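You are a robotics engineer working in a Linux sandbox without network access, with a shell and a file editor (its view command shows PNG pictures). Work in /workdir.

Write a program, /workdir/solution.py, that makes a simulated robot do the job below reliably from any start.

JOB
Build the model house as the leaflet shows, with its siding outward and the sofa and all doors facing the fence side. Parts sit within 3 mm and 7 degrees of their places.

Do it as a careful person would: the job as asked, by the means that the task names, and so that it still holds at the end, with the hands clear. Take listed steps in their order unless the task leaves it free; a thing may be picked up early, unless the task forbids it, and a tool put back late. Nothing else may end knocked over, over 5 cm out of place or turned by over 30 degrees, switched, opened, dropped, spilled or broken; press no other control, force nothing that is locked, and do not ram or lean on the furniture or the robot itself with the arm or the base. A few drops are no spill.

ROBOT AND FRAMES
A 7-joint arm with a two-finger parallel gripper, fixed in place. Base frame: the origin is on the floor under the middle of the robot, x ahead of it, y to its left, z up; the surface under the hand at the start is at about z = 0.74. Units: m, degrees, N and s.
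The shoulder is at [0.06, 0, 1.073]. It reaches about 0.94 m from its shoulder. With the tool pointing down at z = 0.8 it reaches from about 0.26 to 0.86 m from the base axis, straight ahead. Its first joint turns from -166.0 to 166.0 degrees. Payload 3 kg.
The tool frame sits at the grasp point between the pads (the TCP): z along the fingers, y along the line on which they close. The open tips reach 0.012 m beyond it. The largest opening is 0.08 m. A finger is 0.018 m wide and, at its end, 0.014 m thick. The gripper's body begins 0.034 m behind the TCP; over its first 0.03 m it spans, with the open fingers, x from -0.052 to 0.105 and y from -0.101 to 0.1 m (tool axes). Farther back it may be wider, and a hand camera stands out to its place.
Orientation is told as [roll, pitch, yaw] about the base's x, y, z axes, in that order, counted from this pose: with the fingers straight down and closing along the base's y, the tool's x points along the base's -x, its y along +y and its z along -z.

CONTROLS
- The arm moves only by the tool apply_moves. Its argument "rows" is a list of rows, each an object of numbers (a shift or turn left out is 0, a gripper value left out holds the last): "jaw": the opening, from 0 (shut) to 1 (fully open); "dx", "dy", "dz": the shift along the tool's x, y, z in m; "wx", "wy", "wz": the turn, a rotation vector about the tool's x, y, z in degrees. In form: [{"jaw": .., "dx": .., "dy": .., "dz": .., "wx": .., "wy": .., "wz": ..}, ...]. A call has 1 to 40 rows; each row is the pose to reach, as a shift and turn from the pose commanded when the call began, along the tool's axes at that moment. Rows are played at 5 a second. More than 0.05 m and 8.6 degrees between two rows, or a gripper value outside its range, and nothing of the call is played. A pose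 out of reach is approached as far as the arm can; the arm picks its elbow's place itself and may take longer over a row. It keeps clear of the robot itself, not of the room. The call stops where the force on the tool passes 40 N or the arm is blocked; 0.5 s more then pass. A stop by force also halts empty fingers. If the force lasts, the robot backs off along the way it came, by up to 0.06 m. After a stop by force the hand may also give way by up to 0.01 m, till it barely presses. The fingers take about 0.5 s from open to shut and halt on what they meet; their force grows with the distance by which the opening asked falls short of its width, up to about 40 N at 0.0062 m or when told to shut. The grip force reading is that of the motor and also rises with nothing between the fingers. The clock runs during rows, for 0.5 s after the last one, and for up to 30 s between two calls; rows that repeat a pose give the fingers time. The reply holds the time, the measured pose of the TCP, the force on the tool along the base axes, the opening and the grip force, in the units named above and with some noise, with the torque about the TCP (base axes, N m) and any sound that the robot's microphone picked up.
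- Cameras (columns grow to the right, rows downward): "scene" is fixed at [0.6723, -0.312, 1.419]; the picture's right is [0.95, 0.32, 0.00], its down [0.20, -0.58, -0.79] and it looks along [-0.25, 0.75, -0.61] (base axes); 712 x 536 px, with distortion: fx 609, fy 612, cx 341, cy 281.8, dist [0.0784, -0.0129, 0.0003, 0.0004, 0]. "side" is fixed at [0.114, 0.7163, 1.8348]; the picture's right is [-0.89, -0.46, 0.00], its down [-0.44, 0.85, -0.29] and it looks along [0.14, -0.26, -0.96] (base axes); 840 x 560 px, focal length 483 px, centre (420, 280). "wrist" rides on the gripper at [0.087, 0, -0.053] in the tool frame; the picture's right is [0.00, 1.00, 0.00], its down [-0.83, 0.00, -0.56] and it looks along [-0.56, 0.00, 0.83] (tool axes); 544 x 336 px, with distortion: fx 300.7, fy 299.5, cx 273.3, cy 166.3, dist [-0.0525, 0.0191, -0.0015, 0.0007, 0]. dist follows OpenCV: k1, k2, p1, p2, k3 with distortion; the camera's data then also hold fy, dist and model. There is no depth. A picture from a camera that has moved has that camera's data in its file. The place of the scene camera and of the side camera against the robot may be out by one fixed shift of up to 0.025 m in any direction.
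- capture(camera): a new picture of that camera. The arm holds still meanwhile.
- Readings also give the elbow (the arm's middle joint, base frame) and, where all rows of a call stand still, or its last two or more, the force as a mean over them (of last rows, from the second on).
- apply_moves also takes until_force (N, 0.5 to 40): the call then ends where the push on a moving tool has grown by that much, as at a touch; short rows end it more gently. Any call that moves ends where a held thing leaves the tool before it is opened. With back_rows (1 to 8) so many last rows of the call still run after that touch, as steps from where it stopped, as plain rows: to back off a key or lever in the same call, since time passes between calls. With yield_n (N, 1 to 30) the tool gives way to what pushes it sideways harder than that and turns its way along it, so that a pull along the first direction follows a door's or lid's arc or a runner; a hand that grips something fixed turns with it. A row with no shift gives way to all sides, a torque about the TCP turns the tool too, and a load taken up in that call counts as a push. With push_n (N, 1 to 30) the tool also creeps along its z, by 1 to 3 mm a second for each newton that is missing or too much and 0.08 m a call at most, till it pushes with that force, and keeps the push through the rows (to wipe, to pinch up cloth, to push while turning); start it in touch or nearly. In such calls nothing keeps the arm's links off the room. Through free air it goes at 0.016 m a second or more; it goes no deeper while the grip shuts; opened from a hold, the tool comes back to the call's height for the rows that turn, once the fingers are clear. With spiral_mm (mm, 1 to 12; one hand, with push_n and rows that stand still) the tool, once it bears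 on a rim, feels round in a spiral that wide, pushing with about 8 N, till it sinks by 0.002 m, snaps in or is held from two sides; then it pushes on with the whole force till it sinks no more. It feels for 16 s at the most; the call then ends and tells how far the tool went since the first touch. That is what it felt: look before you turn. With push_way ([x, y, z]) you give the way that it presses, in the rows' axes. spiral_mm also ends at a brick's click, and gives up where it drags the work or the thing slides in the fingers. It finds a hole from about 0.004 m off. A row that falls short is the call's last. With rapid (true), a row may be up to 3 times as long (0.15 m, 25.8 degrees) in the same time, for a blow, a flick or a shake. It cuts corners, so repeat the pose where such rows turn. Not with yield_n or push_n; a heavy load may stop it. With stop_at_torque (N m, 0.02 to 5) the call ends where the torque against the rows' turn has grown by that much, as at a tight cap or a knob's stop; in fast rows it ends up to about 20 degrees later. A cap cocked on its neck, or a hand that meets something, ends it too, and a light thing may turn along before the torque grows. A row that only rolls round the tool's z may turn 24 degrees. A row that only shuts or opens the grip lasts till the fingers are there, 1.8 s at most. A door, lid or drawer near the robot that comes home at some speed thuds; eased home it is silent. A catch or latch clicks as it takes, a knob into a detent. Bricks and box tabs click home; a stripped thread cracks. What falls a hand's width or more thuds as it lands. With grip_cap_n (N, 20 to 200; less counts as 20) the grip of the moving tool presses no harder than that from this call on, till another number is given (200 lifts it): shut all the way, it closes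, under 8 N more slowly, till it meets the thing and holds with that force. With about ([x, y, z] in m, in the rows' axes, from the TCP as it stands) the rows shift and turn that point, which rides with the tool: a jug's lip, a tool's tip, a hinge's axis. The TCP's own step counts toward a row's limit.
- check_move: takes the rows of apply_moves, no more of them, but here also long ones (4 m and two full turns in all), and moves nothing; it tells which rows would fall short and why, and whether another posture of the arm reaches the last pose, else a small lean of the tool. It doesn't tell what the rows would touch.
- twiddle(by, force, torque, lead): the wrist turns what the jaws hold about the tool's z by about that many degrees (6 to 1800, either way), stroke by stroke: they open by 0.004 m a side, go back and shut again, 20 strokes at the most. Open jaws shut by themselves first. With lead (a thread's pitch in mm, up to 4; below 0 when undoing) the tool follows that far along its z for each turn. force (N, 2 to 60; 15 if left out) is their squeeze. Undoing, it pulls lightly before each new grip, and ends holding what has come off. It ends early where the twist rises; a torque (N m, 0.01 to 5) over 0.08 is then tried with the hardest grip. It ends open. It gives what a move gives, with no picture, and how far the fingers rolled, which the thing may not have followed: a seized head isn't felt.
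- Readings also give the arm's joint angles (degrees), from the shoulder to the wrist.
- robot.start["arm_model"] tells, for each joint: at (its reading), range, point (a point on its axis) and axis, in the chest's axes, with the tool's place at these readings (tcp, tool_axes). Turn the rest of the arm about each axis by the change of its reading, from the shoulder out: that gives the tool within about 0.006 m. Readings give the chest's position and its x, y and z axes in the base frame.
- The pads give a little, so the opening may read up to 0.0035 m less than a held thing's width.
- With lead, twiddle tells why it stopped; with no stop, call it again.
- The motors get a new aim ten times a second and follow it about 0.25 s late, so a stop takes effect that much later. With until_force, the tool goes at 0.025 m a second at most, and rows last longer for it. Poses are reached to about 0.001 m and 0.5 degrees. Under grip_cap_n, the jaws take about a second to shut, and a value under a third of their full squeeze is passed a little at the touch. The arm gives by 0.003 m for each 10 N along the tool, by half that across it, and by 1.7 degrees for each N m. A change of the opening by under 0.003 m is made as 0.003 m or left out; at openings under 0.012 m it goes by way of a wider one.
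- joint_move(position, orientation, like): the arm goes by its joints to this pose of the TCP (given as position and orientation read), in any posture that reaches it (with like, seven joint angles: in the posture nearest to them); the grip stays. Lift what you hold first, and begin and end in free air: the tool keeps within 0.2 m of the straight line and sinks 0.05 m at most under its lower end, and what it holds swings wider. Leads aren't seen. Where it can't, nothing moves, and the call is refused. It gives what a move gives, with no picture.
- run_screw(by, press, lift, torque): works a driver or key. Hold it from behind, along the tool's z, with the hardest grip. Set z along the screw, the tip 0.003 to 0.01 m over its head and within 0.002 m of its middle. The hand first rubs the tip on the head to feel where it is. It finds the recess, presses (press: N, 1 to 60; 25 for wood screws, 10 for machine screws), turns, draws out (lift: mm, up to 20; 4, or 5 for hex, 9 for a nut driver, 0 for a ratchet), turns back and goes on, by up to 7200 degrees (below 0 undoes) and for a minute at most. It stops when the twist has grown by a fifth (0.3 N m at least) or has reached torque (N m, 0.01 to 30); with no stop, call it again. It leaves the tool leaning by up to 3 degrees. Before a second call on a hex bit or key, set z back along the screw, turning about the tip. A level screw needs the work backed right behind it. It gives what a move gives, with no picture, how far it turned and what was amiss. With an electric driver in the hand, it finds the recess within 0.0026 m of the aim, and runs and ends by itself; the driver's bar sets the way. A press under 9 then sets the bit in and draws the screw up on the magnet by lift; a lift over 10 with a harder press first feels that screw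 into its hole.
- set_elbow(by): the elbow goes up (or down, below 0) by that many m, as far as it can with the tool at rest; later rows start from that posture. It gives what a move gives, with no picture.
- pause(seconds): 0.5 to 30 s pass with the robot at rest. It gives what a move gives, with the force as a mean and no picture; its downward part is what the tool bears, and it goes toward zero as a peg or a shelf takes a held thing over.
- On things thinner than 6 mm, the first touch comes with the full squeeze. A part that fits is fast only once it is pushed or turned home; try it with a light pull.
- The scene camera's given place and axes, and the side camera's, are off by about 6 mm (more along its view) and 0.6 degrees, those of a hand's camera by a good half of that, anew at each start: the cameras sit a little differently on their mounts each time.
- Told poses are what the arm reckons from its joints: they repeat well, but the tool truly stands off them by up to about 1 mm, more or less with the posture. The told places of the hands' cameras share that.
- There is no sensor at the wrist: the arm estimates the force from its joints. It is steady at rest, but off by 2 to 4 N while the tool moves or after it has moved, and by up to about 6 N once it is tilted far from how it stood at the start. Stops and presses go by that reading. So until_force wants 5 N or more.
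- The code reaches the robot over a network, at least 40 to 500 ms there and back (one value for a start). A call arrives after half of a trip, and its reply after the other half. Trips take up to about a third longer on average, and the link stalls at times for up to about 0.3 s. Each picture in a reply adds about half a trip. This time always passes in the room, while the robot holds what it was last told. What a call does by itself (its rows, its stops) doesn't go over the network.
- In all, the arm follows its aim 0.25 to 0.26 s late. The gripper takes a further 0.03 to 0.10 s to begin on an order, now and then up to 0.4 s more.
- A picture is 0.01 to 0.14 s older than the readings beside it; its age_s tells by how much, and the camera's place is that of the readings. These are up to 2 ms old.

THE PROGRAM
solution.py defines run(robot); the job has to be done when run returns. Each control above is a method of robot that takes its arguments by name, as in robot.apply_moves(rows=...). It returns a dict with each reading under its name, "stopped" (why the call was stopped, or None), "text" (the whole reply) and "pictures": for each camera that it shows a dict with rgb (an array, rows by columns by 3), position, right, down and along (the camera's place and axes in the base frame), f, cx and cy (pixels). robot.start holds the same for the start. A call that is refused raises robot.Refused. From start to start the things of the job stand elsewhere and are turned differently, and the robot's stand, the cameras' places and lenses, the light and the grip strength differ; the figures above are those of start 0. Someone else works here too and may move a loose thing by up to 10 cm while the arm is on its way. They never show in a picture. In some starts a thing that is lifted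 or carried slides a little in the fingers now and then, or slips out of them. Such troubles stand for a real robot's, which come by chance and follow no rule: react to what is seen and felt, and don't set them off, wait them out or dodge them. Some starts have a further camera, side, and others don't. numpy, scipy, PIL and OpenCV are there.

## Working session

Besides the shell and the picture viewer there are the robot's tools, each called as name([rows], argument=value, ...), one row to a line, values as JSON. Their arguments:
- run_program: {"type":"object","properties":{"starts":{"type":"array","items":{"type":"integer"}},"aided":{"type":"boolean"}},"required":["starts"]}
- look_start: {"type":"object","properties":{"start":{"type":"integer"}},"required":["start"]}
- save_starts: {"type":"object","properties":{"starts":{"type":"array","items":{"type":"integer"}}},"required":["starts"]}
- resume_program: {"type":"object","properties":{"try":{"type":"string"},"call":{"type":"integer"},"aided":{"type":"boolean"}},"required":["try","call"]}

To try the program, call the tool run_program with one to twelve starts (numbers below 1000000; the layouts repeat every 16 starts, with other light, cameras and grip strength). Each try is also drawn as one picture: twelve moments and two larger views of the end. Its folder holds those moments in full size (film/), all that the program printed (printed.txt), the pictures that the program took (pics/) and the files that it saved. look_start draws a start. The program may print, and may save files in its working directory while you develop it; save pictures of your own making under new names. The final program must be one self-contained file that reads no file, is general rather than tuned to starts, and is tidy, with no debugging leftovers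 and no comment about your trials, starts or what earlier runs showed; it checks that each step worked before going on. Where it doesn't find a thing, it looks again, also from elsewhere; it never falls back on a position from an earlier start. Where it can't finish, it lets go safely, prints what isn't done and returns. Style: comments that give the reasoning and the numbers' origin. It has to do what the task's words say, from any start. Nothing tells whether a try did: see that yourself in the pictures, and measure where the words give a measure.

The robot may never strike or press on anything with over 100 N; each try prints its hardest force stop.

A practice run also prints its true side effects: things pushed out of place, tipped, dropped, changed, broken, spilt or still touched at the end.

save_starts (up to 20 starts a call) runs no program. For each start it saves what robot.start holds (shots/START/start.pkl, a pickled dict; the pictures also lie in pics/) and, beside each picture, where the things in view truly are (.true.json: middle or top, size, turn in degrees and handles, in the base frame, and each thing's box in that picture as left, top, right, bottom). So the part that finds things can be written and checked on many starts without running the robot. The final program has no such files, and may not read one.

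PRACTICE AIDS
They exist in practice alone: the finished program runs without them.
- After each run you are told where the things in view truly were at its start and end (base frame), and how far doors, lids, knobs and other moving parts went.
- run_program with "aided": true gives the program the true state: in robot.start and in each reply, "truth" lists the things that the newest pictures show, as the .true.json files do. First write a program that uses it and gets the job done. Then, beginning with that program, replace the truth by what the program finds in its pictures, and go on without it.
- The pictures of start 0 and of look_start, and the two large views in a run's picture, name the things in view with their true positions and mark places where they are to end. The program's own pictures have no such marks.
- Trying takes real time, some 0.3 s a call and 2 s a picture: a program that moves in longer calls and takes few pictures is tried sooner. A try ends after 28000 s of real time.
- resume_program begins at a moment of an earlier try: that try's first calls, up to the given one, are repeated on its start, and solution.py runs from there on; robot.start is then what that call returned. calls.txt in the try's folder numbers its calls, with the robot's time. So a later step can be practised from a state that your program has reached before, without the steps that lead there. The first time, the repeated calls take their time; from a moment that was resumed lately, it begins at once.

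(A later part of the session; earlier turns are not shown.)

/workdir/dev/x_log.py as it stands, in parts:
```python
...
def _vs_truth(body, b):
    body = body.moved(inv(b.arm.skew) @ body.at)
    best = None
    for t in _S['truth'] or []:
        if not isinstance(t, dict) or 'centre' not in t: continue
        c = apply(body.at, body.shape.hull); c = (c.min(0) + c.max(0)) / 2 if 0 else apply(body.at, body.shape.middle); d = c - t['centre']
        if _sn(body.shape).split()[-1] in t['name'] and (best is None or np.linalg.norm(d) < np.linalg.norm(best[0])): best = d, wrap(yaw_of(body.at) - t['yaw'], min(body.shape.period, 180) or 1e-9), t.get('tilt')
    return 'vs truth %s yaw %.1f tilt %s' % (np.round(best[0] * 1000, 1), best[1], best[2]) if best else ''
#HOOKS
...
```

run_program(starts=[218,219,220,222], aided=true)

```text
start 218: the program ran to its end; ended at 3070 s after 1120 calls; force stops 0; side effects: none; picture: runs/028_start218/film.png
truly, at the start (base frame, m): garden base middle [0.487, 0.083, 0.75], turned -77.0 degrees; end wall middle [0.422, 0.399, 0.789], turned -76.0 degrees; end wall middle [0.466, 0.41, 0.789], turned -76.0 degrees; window wall middle [0.51, 0.422, 0.785], turned -76.0 degrees; door wall middle [0.379, 0.388, 0.785], turned -76.0 degrees; fence panel middle [0.564, 0.482, 0.768], turned -76.0 degrees; fence panel middle [0.587, 0.395, 0.768], turned -76.0 degrees; model sofa middle [0.269, 0.438, 0.753], turned 121.0 degrees; model water heater middle [0.28, 0.045, 0.763], turned 54.0 degrees; attic floor middle [0.597, -0.217, 0.753], turned -71.0 degrees; house roof middle [0.405, -0.204, 0.768], turned -94.0 degrees; chimney middle [0.499, -0.209, 0.761], turned -120.0 degrees; model garage middle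 [0.631, -0.353, 0.762], turned 102.0 degrees; garage roof middle [0.296, -0.351, 0.748], turned 163.0 degrees; model pool middle [0.295, -0.221, 0.75], turned 105.0 degrees; model doghouse middle [0.465, -0.335, 0.755], turned 141.0 degrees
truly, at the end (base frame, m): garden base middle [0.487, 0.083, 0.75], turned -77.0 degrees; end wall middle [0.489, 0.225, 0.791], turned -167.0 degrees; end wall middle [0.518, 0.103, 0.791], turned 13.0 degrees; window wall middle [0.547, 0.174, 0.787], turned 103.0 degrees; door wall middle [0.46, 0.153, 0.787], turned -77.0 degrees; fence panel middle [0.395, 0.09, 0.77], turned -77.0 degrees; fence panel middle [0.373, 0.181, 0.77], turned -77.0 degrees; model sofa middle [0.507, 0.183, 0.768], turned -77.0 degrees; model water heater middle [0.525, 0.134, 0.776], turned 168.0 degrees; attic floor middle [0.504, 0.164, 0.835], turned 103.0 degrees; house roof middle [0.504, 0.164, 0.858], turned -77.0 degrees; chimney middle [0.516, 0.113, 0.877], turned -76.0 degrees; model garage middle [0.539, 0.054, 0.777], turned 103.0 degrees; garage roof middle [0.361, -0.422, 0.748], turned 135.0 degrees; model pool middle [0.566, -0.026, 0.765], turned -63.0 degrees; model doghouse middle [0.472, -0.048, 0.77], turned -77.0 degrees
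heater: it slipped out of the fingers
heater: it doesn't seem to sit right
left wall: it slipped out of the fingers
left wall: it doesn't seem to sit right
right wall: it slipped out of the fingers
garage: it slipped out of the fingers
garage: it slipped out of the fingers
garage: it slipped out of the fingers
garage roof: it doesn't go in
garage roof: it doesn't go in
garage roof: it doesn't go in
garage roof: it doesn't go in
garage roof: it doesn't go in
garage roof: it doesn't go in
garage roof: it doesn't go in
garage roof: it doesn't go in
pool: it slipped out of the fingers

start 219: the program ran to its end; ended at 2569 s after 951 calls; force stops 0; side effects: none; picture: runs/028_start219/film.png
truly, at the start (base frame, m): garden base middle [0.559, 0.143, 0.75], turned -84.0 degrees; end wall middle [0.539, 0.456, 0.789], turned -75.0 degrees; end wall middle [0.583, 0.467, 0.789], turned -75.0 degrees; window wall middle [0.627, 0.479, 0.785], turned -75.0 degrees; door wall middle [0.496, 0.444, 0.785], turned -75.0 degrees; fence panel middle [0.681, 0.54, 0.768], turned -75.0 degrees; fence panel middle [0.704, 0.453, 0.768], turned -75.0 degrees; model sofa middle [0.39, 0.18, 0.753], turned -38.0 degrees; model water heater middle [0.384, 0.055, 0.763], turned 114.0 degrees; attic floor middle [0.714, -0.352, 0.753], turned 47.0 degrees; house roof middle [0.532, -0.172, 0.768], turned -100.0 degrees; chimney middle [0.736, -0.173, 0.761], turned -156.0 degrees; model garage middle [0.391, -0.247, 0.762], turned 74.0 degrees; garage roof middle [0.525, -0.361, 0.748], turned -94.0 degrees; model pool middle [0.416, -0.149, 0.75], turned 111.0 degrees; model doghouse middle [0.814, -0.142, 0.755], turned -100.0 degrees
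truly, at the end (base frame, m): garden base middle [0.559, 0.143, 0.75], turned -84.0 degrees; end wall middle [0.514, 0.453, 0.761], turned -83.0 degrees; end wall middle [0.593, 0.158, 0.791], turned 5.0 degrees; window wall middle [0.625, 0.336, 0.756], turned -167.0 degrees; door wall middle [0.542, 0.217, 0.787], turned -84.0 degrees; fence panel middle [0.459, 0.256, 0.77], turned -84.0 degrees; fence panel middle [0.469, 0.162, 0.77], turned -85.0 degrees; model sofa middle [0.593, 0.239, 0.768], turned -84.0 degrees; model water heater middle [0.604, 0.188, 0.776], turned 121.0 degrees; attic floor middle [0.586, 0.221, 0.835], turned 95.0 degrees; house roof middle [0.586, 0.22, 0.858], turned -85.0 degrees; chimney middle [0.591, 0.168, 0.877], turned -174.0 degrees; model garage middle [0.607, 0.107, 0.777], turned -85.0 degrees; garage roof middle [0.608, 0.107, 0.8], turned -85.0 degrees; model pool middle [0.623, 0.024, 0.765], turned -64.0 degrees; model doghouse middle [0.527, 0.015, 0.77], turned 96.0 degrees
sofa: it slipped out of the fingers
heater: it slipped out of the fingers
left wall: it slipped out of the fingers
left wall: there is no way to take it to its place
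left wall: there is no way to take it to its place
left wall: there is no way to take it to its place
left wall: there is no way to take it to its place
left wall: there is no way to take it to its place
left wall: there is no way to take it to its place
left wall: there is no way to take it to its place
right wall: it isn't where it was
right wall: it slipped out of the fingers
door wall: it slipped out of the fingers
window wall: it slipped out of the fingers
window wall: there is no way to take it to its place
window wall: there is no way to take it to its place
window wall: there is no way to take it to its place
window wall: there is no way to take it to its place
window wall: there is no way to take it to its place
window wall: there is no way to take it to its place
window wall: there is no way to take it to its place
garage: it slipped out of the fingers
attic floor: it slipped out of the fingers
garage roof: it slipped out of the fingers
house roof: it slipped out of the fingers
pool: it slipped out of the fingers
doghouse: it slipped out of the fingers
right fence: it slipped out of the fingers
right fence: it doesn't seem to sit right
right fence: it doesn't go in
left fence: it slipped out of the fingers

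start 220: the program ran to its end; ended at 2965 s after 1094 calls; force stops 0; side effects: none; picture: runs/028_start220/film.png
truly, at the start (base frame, m): garden base middle [0.272, 0.536, 0.75], turned -47.0 degrees; end wall middle [-0.035, 0.734, 0.789], turned -64.0 degrees; end wall middle [0.006, 0.754, 0.789], turned -64.0 degrees; window wall middle [0.046, 0.774, 0.785], turned -64.0 degrees; door wall middle [-0.075, 0.714, 0.785], turned -64.0 degrees; fence panel middle [0.087, 0.845, 0.768], turned -64.0 degrees; fence panel middle [0.127, 0.764, 0.768], turned -64.0 degrees; model sofa middle [-0.095, 0.603, 0.753], turned 61.0 degrees; model water heater middle [0.377, 0.081, 0.763], turned 117.0 degrees; attic floor middle [0.533, 0.359, 0.753], turned -44.0 degrees; house roof middle [0.392, 0.225, 0.768], turned -150.0 degrees; chimney middle [0.269, 0.316, 0.761], turned -137.0 degrees; model garage middle [0.621, 0.107, 0.762], turned 58.0 degrees; garage roof middle [0.464, 0.098, 0.748], turned -106.0 degrees; model pool middle [0.11, 0.458, 0.75], turned -147.0 degrees; model doghouse middle [0.617, 0.416, 0.755], turned 129.0 degrees
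truly, at the end (base frame, m): garden base middle [0.272, 0.534, 0.75], turned -47.0 degrees; end wall middle [0.204, 0.66, 0.791], turned -137.0 degrees; end wall middle [0.289, 0.567, 0.791], turned 43.0 degrees; window wall middle [0.28, 0.644, 0.787], turned 133.0 degrees; door wall middle [0.214, 0.583, 0.787], turned -48.0 degrees; fence panel middle [0.125, 0.564, 0.77], turned -48.0 degrees; fence panel middle [0.188, 0.495, 0.77], turned -48.0 degrees; model sofa middle [0.24, 0.632, 0.768], turned -48.0 degrees; model water heater middle [0.28, 0.597, 0.776], turned 179.0 degrees; attic floor middle [0.246, 0.613, 0.835], turned -47.0 degrees; house roof middle [0.247, 0.613, 0.858], turned -47.0 degrees; chimney middle [0.282, 0.574, 0.877], turned -137.0 degrees; model garage middle [0.331, 0.535, 0.777], turned 133.0 degrees; garage roof middle [0.547, 0.093, 0.748], turned -180.0 degrees; model pool middle [0.394, 0.478, 0.765], turned -119.0 degrees; model doghouse middle [0.322, 0.412, 0.77], turned -47.0 degrees
sofa: it isn't where it was
left wall: it slipped out of the fingers
door wall: it slipped out of the fingers
garage: it slipped out of the fingers
garage roof: it slipped out of the fingers
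garage roof: it isn't where it was
garage roof: it doesn't go in
garage roof: it doesn't go in
garage roof: it doesn't go in
garage roof: it slipped out of the fingers
garage roof: it doesn't go in
garage roof: it slipped out of the fingers
pool: it slipped out of the fingers
doghouse: it slipped out of the fingers
doghouse: it slipped out of the fingers
doghouse: it slipped out of the fingers
doghouse: it doesn't seem to sit right
doghouse: it slipped out of the fingers
right fence: it slipped out of the fingers
left fence: it slipped out of the fingers
left fence: it slipped out of the fingers

start 222: the program ran to its end; ended at 4616 s after 1553 calls; force stops 0; side effects: none; picture: runs/028_start222/film.png
truly, at the start (base frame, m): garden base middle [0.522, 0.267, 0.75], turned -89.0 degrees; end wall middle [0.468, 0.633, 0.789], turned -108.0 degrees; end wall middle [0.511, 0.619, 0.789], turned -108.0 degrees; window wall middle [0.554, 0.605, 0.785], turned -108.0 degrees; door wall middle [0.425, 0.646, 0.785], turned -108.0 degrees; fence panel middle [0.632, 0.628, 0.768], turned -108.0 degrees; fence panel middle [0.605, 0.542, 0.768], turned -108.0 degrees; model sofa middle [0.358, 0.424, 0.753], turned 64.0 degrees; model water heater middle [0.352, 0.255, 0.763], turned -70.0 degrees; attic floor middle [0.55, 0.005, 0.753], turned -90.0 degrees; house roof middle [0.423, -0.007, 0.768], turned -89.0 degrees; chimney middle [0.284, 0.442, 0.761], turned 169.0 degrees; model garage middle [0.636, -0.194, 0.762], turned 58.0 degrees; garage roof middle [0.388, -0.175, 0.748], turned -107.0 degrees; model pool middle [0.268, 0.233, 0.75], turned -22.0 degrees; model doghouse middle [0.73, -0.062, 0.755], turned -73.0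 degrees
truly, at the end (base frame, m): garden base middle [0.521, 0.267, 0.75], turned -88.0 degrees; end wall middle [0.553, 0.409, 0.791], turned -178.0 degrees; end wall middle [0.624, 0.294, 0.764], turned 2.0 degrees; window wall middle [0.664, 0.355, 0.743], turned 91.0 degrees; door wall middle [0.509, 0.342, 0.787], turned -88.0 degrees; fence panel middle [0.433, 0.293, 0.77], turned -89.0 degrees; fence panel middle [0.347, 0.412, 0.742], turned -48.0 degrees; model sofa middle [0.561, 0.362, 0.768], turned -88.0 degrees; model water heater middle [0.554, 0.317, 0.77], turned -89.0 degrees; attic floor middle [0.645, 0.335, 0.773], turned -84.0 degrees; house roof middle [0.652, 0.335, 0.795], turned -85.0 degrees; chimney middle [0.556, 0.29, 0.781], turned 91.0 degrees; model garage middle [0.568, 0.228, 0.777], turned -89.0 degrees; garage roof middle [0.568, 0.228, 0.8], turned -89.0 degrees; model pool middle [0.577, 0.145, 0.765], turned -121.0 degrees; model doghouse middle [0.48, 0.142, 0.77], turned 92.0 degrees
right wall: it slipped out of the fingers
right wall: there is no way to take it to its place
right wall: there is no way to take it to its place
right wall: there is no way to take it to its place
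right wall: there is no way to take it to its place
right wall: there is no way to take it to its place
right wall: there is no way to take it to its place
right wall: there is no way to take it to its place
window wall: it slipped out of the fingers
window wall: there is no way to take it to its place
window wall: there is no way to take it to its place
window wall: there is no way to take it to its place
window wall: there is no way to take it to its place
window wall: there is no way to take it to its place
window wall: there is no way to take it to its place
window wall: there is no way to take it to its place
garage: it slipped out of the fingers
heater: the heater wasn't found
heater: the heater wasn't found
heater: the heater wasn't found
heater: the heater wasn't found
heater: the heater wasn't found
heater: the heater wasn't found
heater: the heater wasn't found
heater: it slipped out of the fingers
garage roof: it slipped out of the fingers
doghouse: it slipped out of the fingers
chimney: it slipped out of the fingers
chimney: it doesn't seem to sit right
chimney: the chimney wasn't found
chimney: the chimney wasn't found
chimney: the chimney wasn't found
chimney: the chimney wasn't found
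chimney: the chimney wasn't found
chimney: the chimney wasn't found
on.py", line 2570, in run
    builder.build()
    ~~~~~~~~~~~~~^^
  File "solution.py", line 2320, in build
    if self.insist(step) > 1 or step.name in ("garage", STEPS[-1].name):
       ~~~~~~~~~~~^^^^^^
  File "solution.py", line 2702, in _go_on
    try: return _insist0(s, step)
                ~~~~~~~~^^^^^^^^^
  File "solution.py", line 2328, in insist
    self.do(step)
    ~~~~~~~^^^^^^
  File "solution.py", line 2608, in g
    r = f(self, *a, **k)
  File "solution.py", line 2359, in do
    if self.sits(parts[0], step.place):
                 ~~~~~^^^
IndexError: list index out of range
```

```bash
cd /workdir; for r in 218 219; do echo == $r; grep -E "TEST DROP|trace|GAVE|PULLED|MAKE|PUSH|NOT PLACED|left the tool" runs/028_start$r/log.txt | sed -E 's/ cpu[0-9]+//; s/call apply_moves.*left the tool.*/REAL SLIP/; s/vs truth/vt/' | uniq -f2 | cut -c1-150; done
```

```text
== 218
[63 166s] TEST DROP heater share 0.17 [0.319 0.059 0.853]
[71 178s]   trace heater e0.65 p0.62 [0.33  0.055 0.748] up [ 1.   -0.02  0.07] vt [-1.  -0.5 -0.6] yaw -0.0 tilt 90
[81 210s]   trace heater e0.71 p0.57 [0.33  0.055 0.749] up [0.99 0.16 0.  ] vt [-0.3 -0.4  0.1] yaw 0.0 tilt 90
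[121 326s]   NOT PLACED heater e0.19 p0.62 -3.4 0.7 -0.7 -0.4 -0.7 0.1 vt [-1.3  4.   1.8] yaw -0.0 tilt 0
[129 341s]   trace heater e0.60 p0.75 [ 0.411 -0.454  0.761] up [-0.03  0.01  1.  ] vt [ 0.5  0.3 -2.1] yaw 0.0 tilt 0
[139 374s]   trace heater e0.66 p0.76 [ 0.411 -0.454  0.764] up [-0.01 -0.01  1.  ] vt [-0.1  0.4  0.9] yaw 0.0 tilt 0
[178 465s] TEST DROP wall 2 share 0.85 [0.488 0.224 0.845]
[186 478s]   trace wall 2 e0.89 p0.83 [0.493 0.213 0.777] up [ 0.   -0.91  0.42] vt [ 0.3 -0.5 -0.6] yaw -0.1 tilt 66
[195 511s]   trace wall 2 e0.92 p0.81 [0.493 0.213 0.777] up [ 0.   -0.91  0.42] vt [ 0.1 -0.3 -0.6] yaw -0.2 tilt 66
[266 679s]   NOT PLACED wall 2 e0.62 p0.38 3.0 -0.2 8.0 0.1 0.7 0.3 vt [44.6 10.5 -0.9] yaw -0.3 tilt 0
[274 697s]   trace wall 2 e0.90 p0.72 [0.441 0.213 0.798] up [-0.  0.  1.] vt [ 0.2 -0.4 -0.6] yaw -0.3 tilt 0
[283 729s]   trace wall 2 e0.89 p0.72 [0.441 0.213 0.798] up [-0.  0.  1.] vt [ 0.2 -0.5 -0.7] yaw -0.4 tilt 0
[321 820s] TEST DROP wall 3 share 1.02 [0.518 0.101 0.83 ]
[330 839s]   trace wall 3 e0.82 p0.84 [0.518 0.102 0.791] up [ 0. -0.  1.] vt [-0.  -0.4 -0.4] yaw 0.1 tilt 0
[339 872s]   trace wall 3 e0.80 p0.82 [0.517 0.102 0.79 ] up [0. 0. 1.] vt [-0.  -0.3 -0.7] yaw 0.0 tilt 0
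[398 1025s]   REAL SLIP
[407 1043s]   trace garage e0.88 p0.67 [ 0.615 -0.343  0.762] up [-0. -0.  1.] vt [-0.2 -0.  -0.2] yaw -0.2 tilt 0
[416 1078s]   trace garage e0.82 p0.75 [ 0.615 -0.343  0.761] up [-0. -0.  1.] vt [-0.1  0.3 -0.6] yaw -0.3 tilt 0
[426 1112s] TEST DROP garage share 0.26 [ 0.598 -0.249  0.852]
[434 1128s]   trace garage e0.89 p0.72 [ 0.602 -0.282  0.77 ] up [ 0. -0.  1.] vt [ 0.6  0.3 -0.4] yaw -0.1 tilt 0
[443 1164s]   trace garage e0.87 p0.72 [ 0.602 -0.282  0.769] up [-0.  0.  1.] vt [ 0.5  0.3 -0.4] yaw -0.1 tilt 0
[453 1200s]   REAL SLIP
[461 1215s]   trace garage e0.57 p0.81 [ 0.502 -0.129  0.762] up [-0.01 -0.    1.  ] 
[470 1250s]   trace garage e0.58 p0.85 [ 0.502 -0.129  0.762] up [0. 0. 1.] 
[920 2595s] GAVE UP garage roof the garage roof couldn't be built in
[966 2705s] TEST DROP pool share 0.48 [ 0.432 -0.122  0.839]
[974 2719s]   trace pool e0.91 p0.88 [ 0.409 -0.142  0.75 ] up [-0.    0.01  1.  ] vt [ 0.   0.1 -0.4] yaw -0.0 tilt 0
[983 2749s]   trace pool e0.85 p0.92 [ 0.409 -0.142  0.75 ] up [0.   0.01 1.  ] vt [-0.1  0.2 -0.4] yaw 0.0 tilt 0
== 219
[44 127s] TEST DROP sofa share 0.08 [0.39  0.18  0.841]
[54 144s]   trace sofa e0.78 p0.73 [0.39  0.18  0.752] up [0.03 0.01 1.  ] vt [-0.2  0.1 -1.4] yaw -0.4 tilt 0
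[63 178s]   trace sofa e0.82 p0.69 [0.39  0.18  0.752] up [-0.01  0.01  1.  ] vt [-0.2  0.  -1.2] yaw -0.0 tilt 0
[101 264s] TEST DROP heater share 0.00 [0.384 0.055 0.852]
[109 278s]   trace heater e0.49 p0.68 [0.385 0.054 0.762] up [0.   0.01 1.  ] vt [-0.  -0.1 -0.9] yaw 0.0 tilt 0
[118 308s]   trace heater e0.56 p0.70 [0.385 0.055 0.762] up [-0. -0.  1.] vt [-0.2  0.1 -0.8] yaw 0.0 tilt 0
[155 388s] PULLED [-27. -23.   0.]
[158 392s] TEST DROP wall 2 share 0.13 [0.523 0.412 0.89 ]
[166 406s]   trace wall 2 e0.91 p0.80 [0.513 0.451 0.76 ] up [ 0.   -1.   -0.02] vt [ 0.1 -0.  -1.5] yaw 0.6 tilt 90
[175 441s]   trace wall 2 e0.85 p0.74 [0.513 0.45  0.76 ] up [ 0. -1. -0.] vt [ 0.  -0.1 -1.5] yaw 0.5 tilt 90
[175 441s] MAKE ROOM wall 2
[175 441s] GAVE UP left wall the left wall couldn't be built in
[188 497s]   trace wall 3 e0.85 p0.58 [0.552 0.446 0.788] up [0.   0.17 0.99] vt [-0.5  0.3 -1.5] yaw -0.1 tilt 10
[197 531s]   trace wall 3 e0.85 p0.67 [0.552 0.446 0.788] up [0.   0.18 0.98] vt [-0.4 -0.  -1.6] yaw -0.0 tilt 10
[208 566s] TEST DROP wall 3 share 0.36 [0.573 0.306 0.86 ]
[217 583s]   trace wall 3 e0.85 p0.81 [0.609 0.316 0.761] up [-0.16  0.99 -0.02] vt [-0.7  0.3 -1.7] yaw 0.4 tilt 91
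[227 618s]   trace wall 3 e0.87 p0.75 [0.609 0.316 0.761] up [-0.16  0.99 -0.01] vt [-0.8  0.6 -2.1] yaw 0.3 tilt 91
[288 764s] TEST DROP wall 1 share 0.52 [0.528 0.257 0.877]
[296 779s]   trace wall 1 e0.90 p0.83 [0.539 0.333 0.761] up [ 0.02 -1.   -0.01] vt [-0.6  1.1 -1.5] yaw 0.2 tilt 90
[305 813s]   trace wall 1 e0.88 p0.79 [0.54  0.332 0.761] up [ 0.02 -1.   -0.01] vt [-0.4  0.9 -1. ] yaw 0.3 tilt 90
[368 971s] TEST DROP wall 4 share 0.56 [0.618 0.34  0.87 ]
[376 984s]   trace wall 4 e0.86 p0.77 [0.625 0.335 0.755] up [ 0.05 -0.94  0.34] vt [-0.4 -0.2 -1.5] yaw 0.4 tilt 71
[385 1017s]   trace wall 4 e0.86 p0.76 [0.626 0.335 0.755] up [ 0.05 -0.94  0.34] vt [-0.3 -0.2 -1.3] yaw 0.4 tilt 71
[385 1017s] MAKE ROOM wall 4
[385 1017s] GAVE UP window wall the window wall couldn't be built in
[396 1068s] TEST DROP garage share 0.10 [ 0.415 -0.21   0.851]
[404 1084s]   trace garage e0.84 p0.74 [ 0.408 -0.268  0.761] up [ 0. -0.  1.] vt [-0.2 -0.  -1.2] yaw 0.3 tilt 0
[414 1120s]   trace garage e0.81 p0.77 [ 0.408 -0.268  0.761] up [-0.  0.  1.] vt [ 0.   0.1 -1.4] yaw 0.4 tilt 0
[453 1234s] TEST DROP attic floor share 0.20 [ 0.688 -0.232  0.847]
[462 1249s]   trace attic floor e0.73 p0.85 [ 0.705 -0.313  0.751] up [0. 0. 1.] vt [ 0.4  0.6 -1.7] yaw -0.0 tilt 0
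[471 1284s]   trace attic floor e0.71 p0.75 [ 0.705 -0.313  0.751] up [-0. -0.  1.] vt [ 0.2  0.7 -1.8] yaw -0.1 tilt 0
[509 1386s] TEST DROP garage roof share 0.33 [ 0.552 -0.212  0.852]
[519 1404s]   trace garage roof e0.80 p0.82 [ 0.539 -0.296  0.748] up [ 0.01 -0.02  1.  ] vt [ 0.8 -0.3 -0.6] yaw 0.7 tilt 0
[529 1441s]   trace garage roof e0.64 p0.81 [ 0.539 -0.296  0.747] up [-0.02  0.01  1.  ] vt [ 0.6  0.1 -0.8] yaw -0.2 tilt 0
[567 1537s] TEST DROP house roof share 1.00 [0.586 0.22  0.907]
[575 1552s]   trace house roof e0.79 p0.78 [0.573 0.207 0.872] up [-0.04  0.3   0.95] vt [-0.6  0.2 -0.7] yaw -0.3 tilt 18
[584 1584s]   trace house roof e0.82 p0.78 [0.573 0.207 0.872] up [-0.04  0.3   0.95] vt [-0.6  0.  -0.8] yaw -0.2 tilt 18
[623 1692s] TEST DROP pool share 0.53 [ 0.548 -0.039  0.838]
[631 1707s]   trace pool e0.90 p0.89 [ 0.52  -0.064  0.749] up [0. 0. 1.] vt [ 0.1  0.5 -1.1] yaw -0.0 tilt 0
[640 1741s]   trace pool e0.86 p0.89 [ 0.52  -0.064  0.749] up [-0.    0.01  1.  ] vt [ 0.   0.5 -1.4] yaw 0.0 tilt 0
[683 1847s] TEST DROP doghouse share 0.47 [ 0.635 -0.044  0.949]
[692 1864s]   trace doghouse e0.82 p0.70 [ 0.684 -0.07   0.754] up [ 0.01 -0.    1.  ] vt [ 0.3  0.7 -1.4] yaw 0.5 tilt 0
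[701 1894s]   trace doghouse e0.78 p0.57 [ 0.684 -0.07   0.754] up [ 0. -0.  1.] vt [ 0.3  0.8 -1.4] yaw 1.1 tilt 0
[758 2044s] TEST DROP fence 2 share 0.67 [0.602 0.457 0.819]
[766 2060s]   trace fence 2 e0.85 p0.82 [0.607 0.44  0.759] up [ 0.    1.   -0.02] vt [-1.2  0.5 -1.3] yaw 0.4 tilt 90
[775 2089s]   trace fence 2 e0.82 p0.76 [0.607 0.44  0.759] up [ 0.    1.   -0.01] vt [-1.   0.7 -0.7] yaw 0.5 tilt 90
[815 2205s]   NOT PLACED fence 2 e0.48 p0.86 -1.8 3.0 -4.6 4.0 0.9 0.1 vt [-3.5  3.5 -3.3] yaw -83.5 tilt 90
[824 2225s]   trace fence 2 e0.55 p0.88 [ 0.511 -0.223  0.779] up [-1.    0.01  0.  ] vt [-0.5  0.2  0.9] yaw -6.1 tilt 90
[833 2255s]   trace fence 2 e0.61 p0.87 [ 0.512 -0.223  0.777] up [-1.  0. -0.] vt [-0.   0.6 -1.1] yaw 35.4 tilt 90
[906 2438s] TEST DROP fence 1 share 0.07 [0.656 0.52  0.856]
[914 2452s]   trace fence 1 e0.48 p0.75 [0.653 0.533 0.789] up [ 0.79  0.18 -0.59] vt [-3.3 12.7 20.7] yaw 14.2 tilt 0
[923 2482s]   trace fence 1 e0.75 p0.77 [0.656 0.521 0.766] up [-0.  0.  1.] vt [-0.6  0.4 -2.2] yaw 0.4 tilt 0
```

```bash
cd /workdir && cat src/d_trace.py
```

```text
# ---------------------------------------------------------------- finding a part that has fallen
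# It may lie any way, on anything. So many thousand poses are tried against
# whatever the pictures show that the known things don't explain.

@functools.cache
def coat_of(shape, count=700):
    """Points on a shape's surface with their normals and paints; any leading share is spread evenly."""
    hulls, dice = [ConvexHull(corners) for corners in shape.corners], np.random.default_rng(0)
    faces = np.concatenate([hull.points[hull.simplices] for hull in hulls])
    areas = np.linalg.norm(np.cross(faces[:, 1] - faces[:, 0], faces[:, 2] - faces[:, 0]), axis=1) / 2
    pick = dice.choice(len(faces), 8 * count, p=areas / areas.sum())
    points = (dice.dirichlet(np.ones(3), len(pick))[..., None] * faces[pick]).sum(1)
    normals = np.concatenate([hull.equations[:, :3] for hull in hulls])[pick]
    bare = shape.clearance(points + 0.2 * MM * normals) > 0
    coat, order, free = np.c_[points, 0.01 * normals][bare], [0], np.inf
    while len(order) < count:
        free = np.minimum(free, np.linalg.norm(coat - coat[order[-1]], axis=1))
        order.append(free.argmax())
    nearest = cKDTree(np.c_[shape.spot_points, 0.01 * shape.spot_normals] * [1, 1, 1, 3, 3, 3]).query(
        coat[order] * [1, 1, 1, 3, 3, 3])[1]
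    return coat[order, :3], coat[order, 3:] / 0.01, shape.spot_paints[nearest], areas.sum() * bare.mean()


def cast(eye, ends, bodies):
    """For each sight line, the share of it that is free, and the index of the body that it meets."""
    shares = np.array([body.shape.first_hit(apply(inv(body.at), eye), apply(inv(body.at), ends)) for body in bodies])
    return shares.min(0), shares.argmin(0)


def carried(poses, points):
    """Points at each of many poses, as (axis, pose, point)."""
    return (poses[:, :3, :3] @ points.T + poses[:, :3, 3:]).transpose(1, 0, 2)


class Ground:
    """The heights of the known things round a point."""

    def __init__(self, bodies, centre, span, floor):
        self.bodies, self.floor = bodies, floor
        self.corner, line = centre[:2] - span, np.arange(0, 2 * span, CELL)
        self.cells = np.stack(np.meshgrid(*(self.corner[:, None] + line), [floor], indexing="ij"), -1)[:, :, 0]
        eye = np.r_[centre[:2], floor + 100]   # so far up that its sight lines are upright
        self.cells[..., 2] += 100 * (1 - cast(eye, self.cells.reshape(-1, 3), bodies)[0].reshape(len(line), -1))
        # A point within a cell of a wall's side may lie beside that wall or on it.
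        self.low, self.high = (f(self.cells[..., 2], 3) for f in (ndimage.minimum_filter, ndimage.maximum_filter))

    def gaps(self, poses, shape):
        """How far a shape at each pose is over the things at most and at least, and over the table."""
        x, y, z = carried(poses, np.r_[shape.hull[::1 + len(shape.hull) // 24], coat_of(shape)[0][:60]])
        i, j = (np.clip(np.round((a - low) / CELL).astype(int), 0, len(self.low) - 1)
                for a, low in zip((x, y), self.corner))
        return (z - self.low[i, j]).min(1), (z - self.high[i, j]).min(1), z.min(1) - self.floor

    def amiss(self, poses, shape, entry):
        """By how much each pose floats, or sinks in deeper than a slot would let it."""
        most, least, table = self.gaps(poses, shape)
        return np.maximum(0, np.max([least - 2 * MM, -most - entry - 1 * MM, -table - 1 * MM], axis=0))


class Backdrop:
    """A picture, at half size, as evidence for a shape against the known things."""
    DOUBT = 0.1       # how alike a paint counts at worst
    CHANCE = 0.25     # what a line scores in the ridges by chance
    UNSEEN = -0.3     # what a hidden spot scores: a part is seldom hidden from all sides
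    USUAL = 0.3       # the distance from which a picture counts as one
    EDGE_WORTH = 0.012   # an edge found weighs as much as a strip of paint this wide

    def __init__(self, sight, view, shape, others):
        self.view, self.shape, self.camera = view, shape, view.tool @ sight.mount
        others = [body.moved(view.tool @ body.at, False) if body.held else body
                  for body in [*others, *fingers(view.opening)]]
        tint = view.tint[::2, ::2].reshape(-1, 3)
        size = view.tint[::2, ::2].shape[:2]
        lens = np.r_[np.c_[np.diag(view.focal), view.centre], [[0, 0, 1]]]
        rays = cv2.undistortPoints(2.0 * np.indices(size)[::-1].reshape(2, -1).T[:, None].copy(), lens, view.dist)
        rays = np.c_[rays[:, 0], np.ones(len(tint))] @ self.camera[:3, :3].T
        depth, met = cast(self.camera[:3, 3], self.camera[:3, 3] + rays, others)
        explained, plain = np.zeros((2, len(tint)), np.float32)
        known_edges = np.zeros((8, *size), np.uint8)
        for k, body in enumerate(others):
            own = np.flatnonzero((met == k) & (depth < 1))
            if len(own) and body.shape.paints:
                points = apply(inv(body.at), self.camera[:3, 3] + depth[own, None] * rays[own])
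                places, paints = body.shape.paint_map
                spots = cKDTree(places).query(points, k=4)[1]
                for paint in set(paints):
                    near = (paints == paint)[spots].any(1)
                    explained[own] = np.maximum(explained[own], near * sight.likeness(tint[own], paint))
                plain[own] = 1
                _, _, uv, normal = sight.outline(view, body, others, spacing=2)
                for aside in (-1, 0, 1):
                    known_edges[(way_of(normal) + aside) % 8, *(uv[:, ::-1] / 2).astype(int).T] = 1
        square = np.ones((3, 3), np.uint8)
        explained, plain = cv2.dilate(explained.reshape(size), square), cv2.erode(plain.reshape(size), square)
        self.depth = cv2.dilate(depth.reshape(size).astype(np.float32), square)
        self.paints, self.paint_of = np.unique(coat_of(shape)[2], return_inverse=True)
        alike = np.array([sight.likeness(tint, paint).reshape(size) for paint in self.paints])
        self.colour = np.where(plain, np.log((alike + self.DOUBT) / (explained + self.DOUBT)), self.UNSEEN)
        self.open = plain * (1 - np.array([cv2.dilate(mask, square) for mask in known_edges]))
        self.edges = {slack: (view.ridges(slack)[:, ::2, ::2] - self.CHANCE) * self.open for slack in (2, 4)}

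    def lookup(self, points):
        """Rows and columns of camera points (axis first), whether they are in sight, and their pixels."""
        uv, inside = self.view.pixels(points.reshape(3, -1).T)
        column, row = (uv.T * inside / 2 + 0.5).astype(int).reshape(2, *points.shape[1:])
        inside = inside.reshape(row.shape) & (points[2] < self.depth[row, column] + 2 * MM)
        return row, column, inside

    def oddness(self, points):
        """How much the picture looks like a piece of the shape at these points; NaN where they are hidden."""
        image = np.maximum(self.colour.max(0), 0) + 2 * np.maximum(self.edges[2].max(0), 0)
        row, column, inside = self.lookup(apply(inv(self.camera), points).T)
        return np.where(inside, image[row, column], np.nan)

    def score(self, poses, count, slack):
        """The evidence for each pose, from so many samples of paint and of edge."""
        shape, poses = self.shape, (inv(self.camera) @ poses).astype(np.float32)
        eyes = -(poses[:, None, :3, 3] @ poses[:, :3, :3])[:, 0]
        points, normals, _, area = coat_of(shape)
        facing = np.maximum(eyes @ normals[:count].T - (normals * points).sum(1)[:count], 0)
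        points = carried(poses, points[:count])
        row, column, inside = self.lookup(points)
        # Each sample counts by the pixels that it stands for.
        pixels = facing * self.USUAL ** 2 / np.maximum(points[2], 0.1) ** 3
        paint = np.where(inside, self.colour[self.paint_of[:count], row, column], self.UNSEEN) * pixels
        k = np.argsort(shape.rank)[:count]
        f1, f2 = (eyes @ n[k].T - (n[k] * shape.points[k]).sum(1) > 0 for n in (shape.n1, shape.n2))
        points, ahead = carried(poses, shape.sharp[k]), (poses[:, :3, :3] @ shape.along[k].T).transpose(1, 0, 2)
        ahead = ahead[:2] - points[:2] * ahead[2] / points[2]
        row, column, inside = self.lookup(points)
        edges = self.edges[slack][way_of(np.stack([-ahead[1], ahead[0]], -1)), row, column] * np.hypot(*ahead)
        edges = edges * inside * ((f1 != f2) | (f1 & ~shape.rim_only[k])) * self.USUAL / points[2]
        return paint.mean(1) + edges.mean(1) * len(shape.points) * MM * self.EDGE_WORTH / area


class Tracer(Finder):
    """Finds a part however it lies."""
    dice = np.random.default_rng(0)

    def scattered(self, backdrops, shape, ground, count):
        """Poses of all kinds that rest on the ground where the pictures show something odd."""
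        width = np.sort(shape.high - shape.low)[1]
        odd = np.array([b.oddness(ground.cells.reshape(-1, 3) + 0.2 * width * Z) for b in backdrops])
        odd = (np.nansum(odd, 0) / (np.isfinite(odd).sum(0) + 1)).reshape(ground.low.shape)
        odd = ndimage.gaussian_filter(odd, width / CELL / 3).ravel() ** 4 + 1e-12
        poses = np.tile(np.eye(4), (count, 1, 1))
        # Half of them lie level on a side; the others lean, as against something.
        lean = self.dice.normal(size=(count, 3)) * [0.35, 0.35, 0] * (np.arange(count) % 2)[:, None]
        turns = Rotation.from_rotvec(lean) * Rotation.from_rotvec(np.outer(self.dice.uniform(0, 2 * np.pi, count), Z))
        poses[:, :3, :3] = turns.as_matrix() @ self.dice.choice(SQUARE_TURNS, count)
        poses[:, :3, 3] = (self.dice.choice(ground.cells.reshape(-1, 3), count, p=odd / odd.sum())
                           - poses[:, :3, :3] @ shape.middle)
        poses[:, 2, 3] -= ground.gaps(poses, shape)[0]
        return poses

    def shaken(self, poses, shape, size, copies):
        """Copies of each pose, moved at random by about this size; the first copy stays."""
        moves = self.dice.normal(size=(len(poses), copies, 6)) * size * np.repeat([1, 1 / shape.radius], 3)
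        moves *= self.dice.uniform(0.2, 1.5, (len(poses), copies, 1))
        moves[:, ::2, 2:5] = moves[:, 0] = 0
        out = np.repeat(poses[:, None], copies, axis=1)
        out[..., :3, :3] = Rotation.from_rotvec(moves[..., 3:].reshape(-1, 3)).as_matrix().reshape(
            -1, copies, 3, 3) @ out[..., :3, :3]
        out[..., :3, 3] += moves[..., :3] + (poses[:, None, :3, :3] - out[..., :3, :3]) @ shape.middle
        return out

    def trace(self, views, body, others, ground, hints, entry):
        """The best Finding of a part. hints: poses that it is likely to have; entry: how deep it may sit."""
        shape, sizes = body.shape, body.shape.high - body.shape.low
        backdrops = [Backdrop(self, view, shape, ground.bodies) for view in views]
        # A part turned over within its own outline looks much the same.
        flips = np.array([pose(shape.middle - rot @ shape.middle, rot) for rot in SQUARE_TURNS
                          if (np.abs(np.abs(rot @ sizes) - sizes) < 0.45 * sizes).all()])

        def score(poses, count, slack):
            return np.concatenate([sum(b.score(some, count, slack) for b in backdrops)
                                   - ground.amiss(some, shape, entry) / (20 * MM)
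                                   for some in np.array_split(poses, 1 + len(poses) * count // 100000)])

        def bettered(poses, keep, size, count, slack):
            poses = poses[np.argsort(-score(poses, count, slack))[:keep]]
            for shrink in (1, 1, 0.8, 0.8, 0.6, 0.6, 0.45, 0.45):
                tries = self.shaken(poses, shape, shrink * size, 24)
                best = score(tries.reshape(-1, 4, 4), count, slack).reshape(len(poses), -1).argmax(1)
                poses = tries[np.arange(len(poses)), best]
            return poses[np.argsort(-score(poses, count, slack))]

        def best_fit(poses):
            bodies = [self.fit(views, body.moved(at), others, (3, 3, 3, 4, 4, 4), (5, 3, 2))[0] for at in poses]
            found = [self.judge(views, b, others) for b in bodies]
            totals = score(np.array([b.at for b in bodies]), 700, 2) + [f.merit for f in found]
            return found[totals.argmax()]

        coarse = 2 * MM + shape.radius / 12
        poses = bettered(self.scattered(backdrops, shape, ground, 30000), 80, coarse, 100, 4)
        poses = np.r_[(distinct(poses, shape, 5)[:, None] @ flips).reshape(-1, 4, 4), hints]
        poses = bettered(distinct(bettered(poses, 60, 0.6 * coarse, 250, 4), shape, 10), 10, 0.25 * coarse, 700, 2)
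        best = best_fit(distinct(poses, shape, 4)).body.at
        poses = bettered(distinct(best @ flips, shape, 24), 5, 0.25 * coarse, 700, 2)
        return best_fit([best, *poses])


def misplacement(shape, at, goal):
    """How far a part is from another pose, or from one that looks the same: as a pose in that one's frame."""
    off = inv(goal) @ at
    yaw = yaw_of(off)
    return turn(Z, (wrap(yaw, shape.period) if shape.period else 0) - yaw) @ off


def distinct(poses, shape, count):
    """The first few of these poses that really differ."""
    out = []
    for at in poses:
        offs = (misplacement(shape, at, other) for other in out)
        if len(out) < count and all(np.abs(apply(off, shape.hull) - shape.hull).max() > 0.3 * shape.radius
                                    for off in offs):
            out.append(at)
    return np.array(out)
```

```bash
cd /workdir; ls; wc -l src/*
```

```text
bak
dev
lay.py
pics
runs
shots
solution.py
src
start0
   209 src/a_geom.py
   331 src/b_kit.py
   284 src/c_view.py
   112 src/d_find.py
   218 src/d_trace.py
   211 src/e_arm.py
   302 src/f_plan.py
    91 src/g_move.py
   214 src/h_survey.py
   185 src/h_track.py
   122 src/i_a_push.py
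   273 src/i_build.py
  2552 total
```

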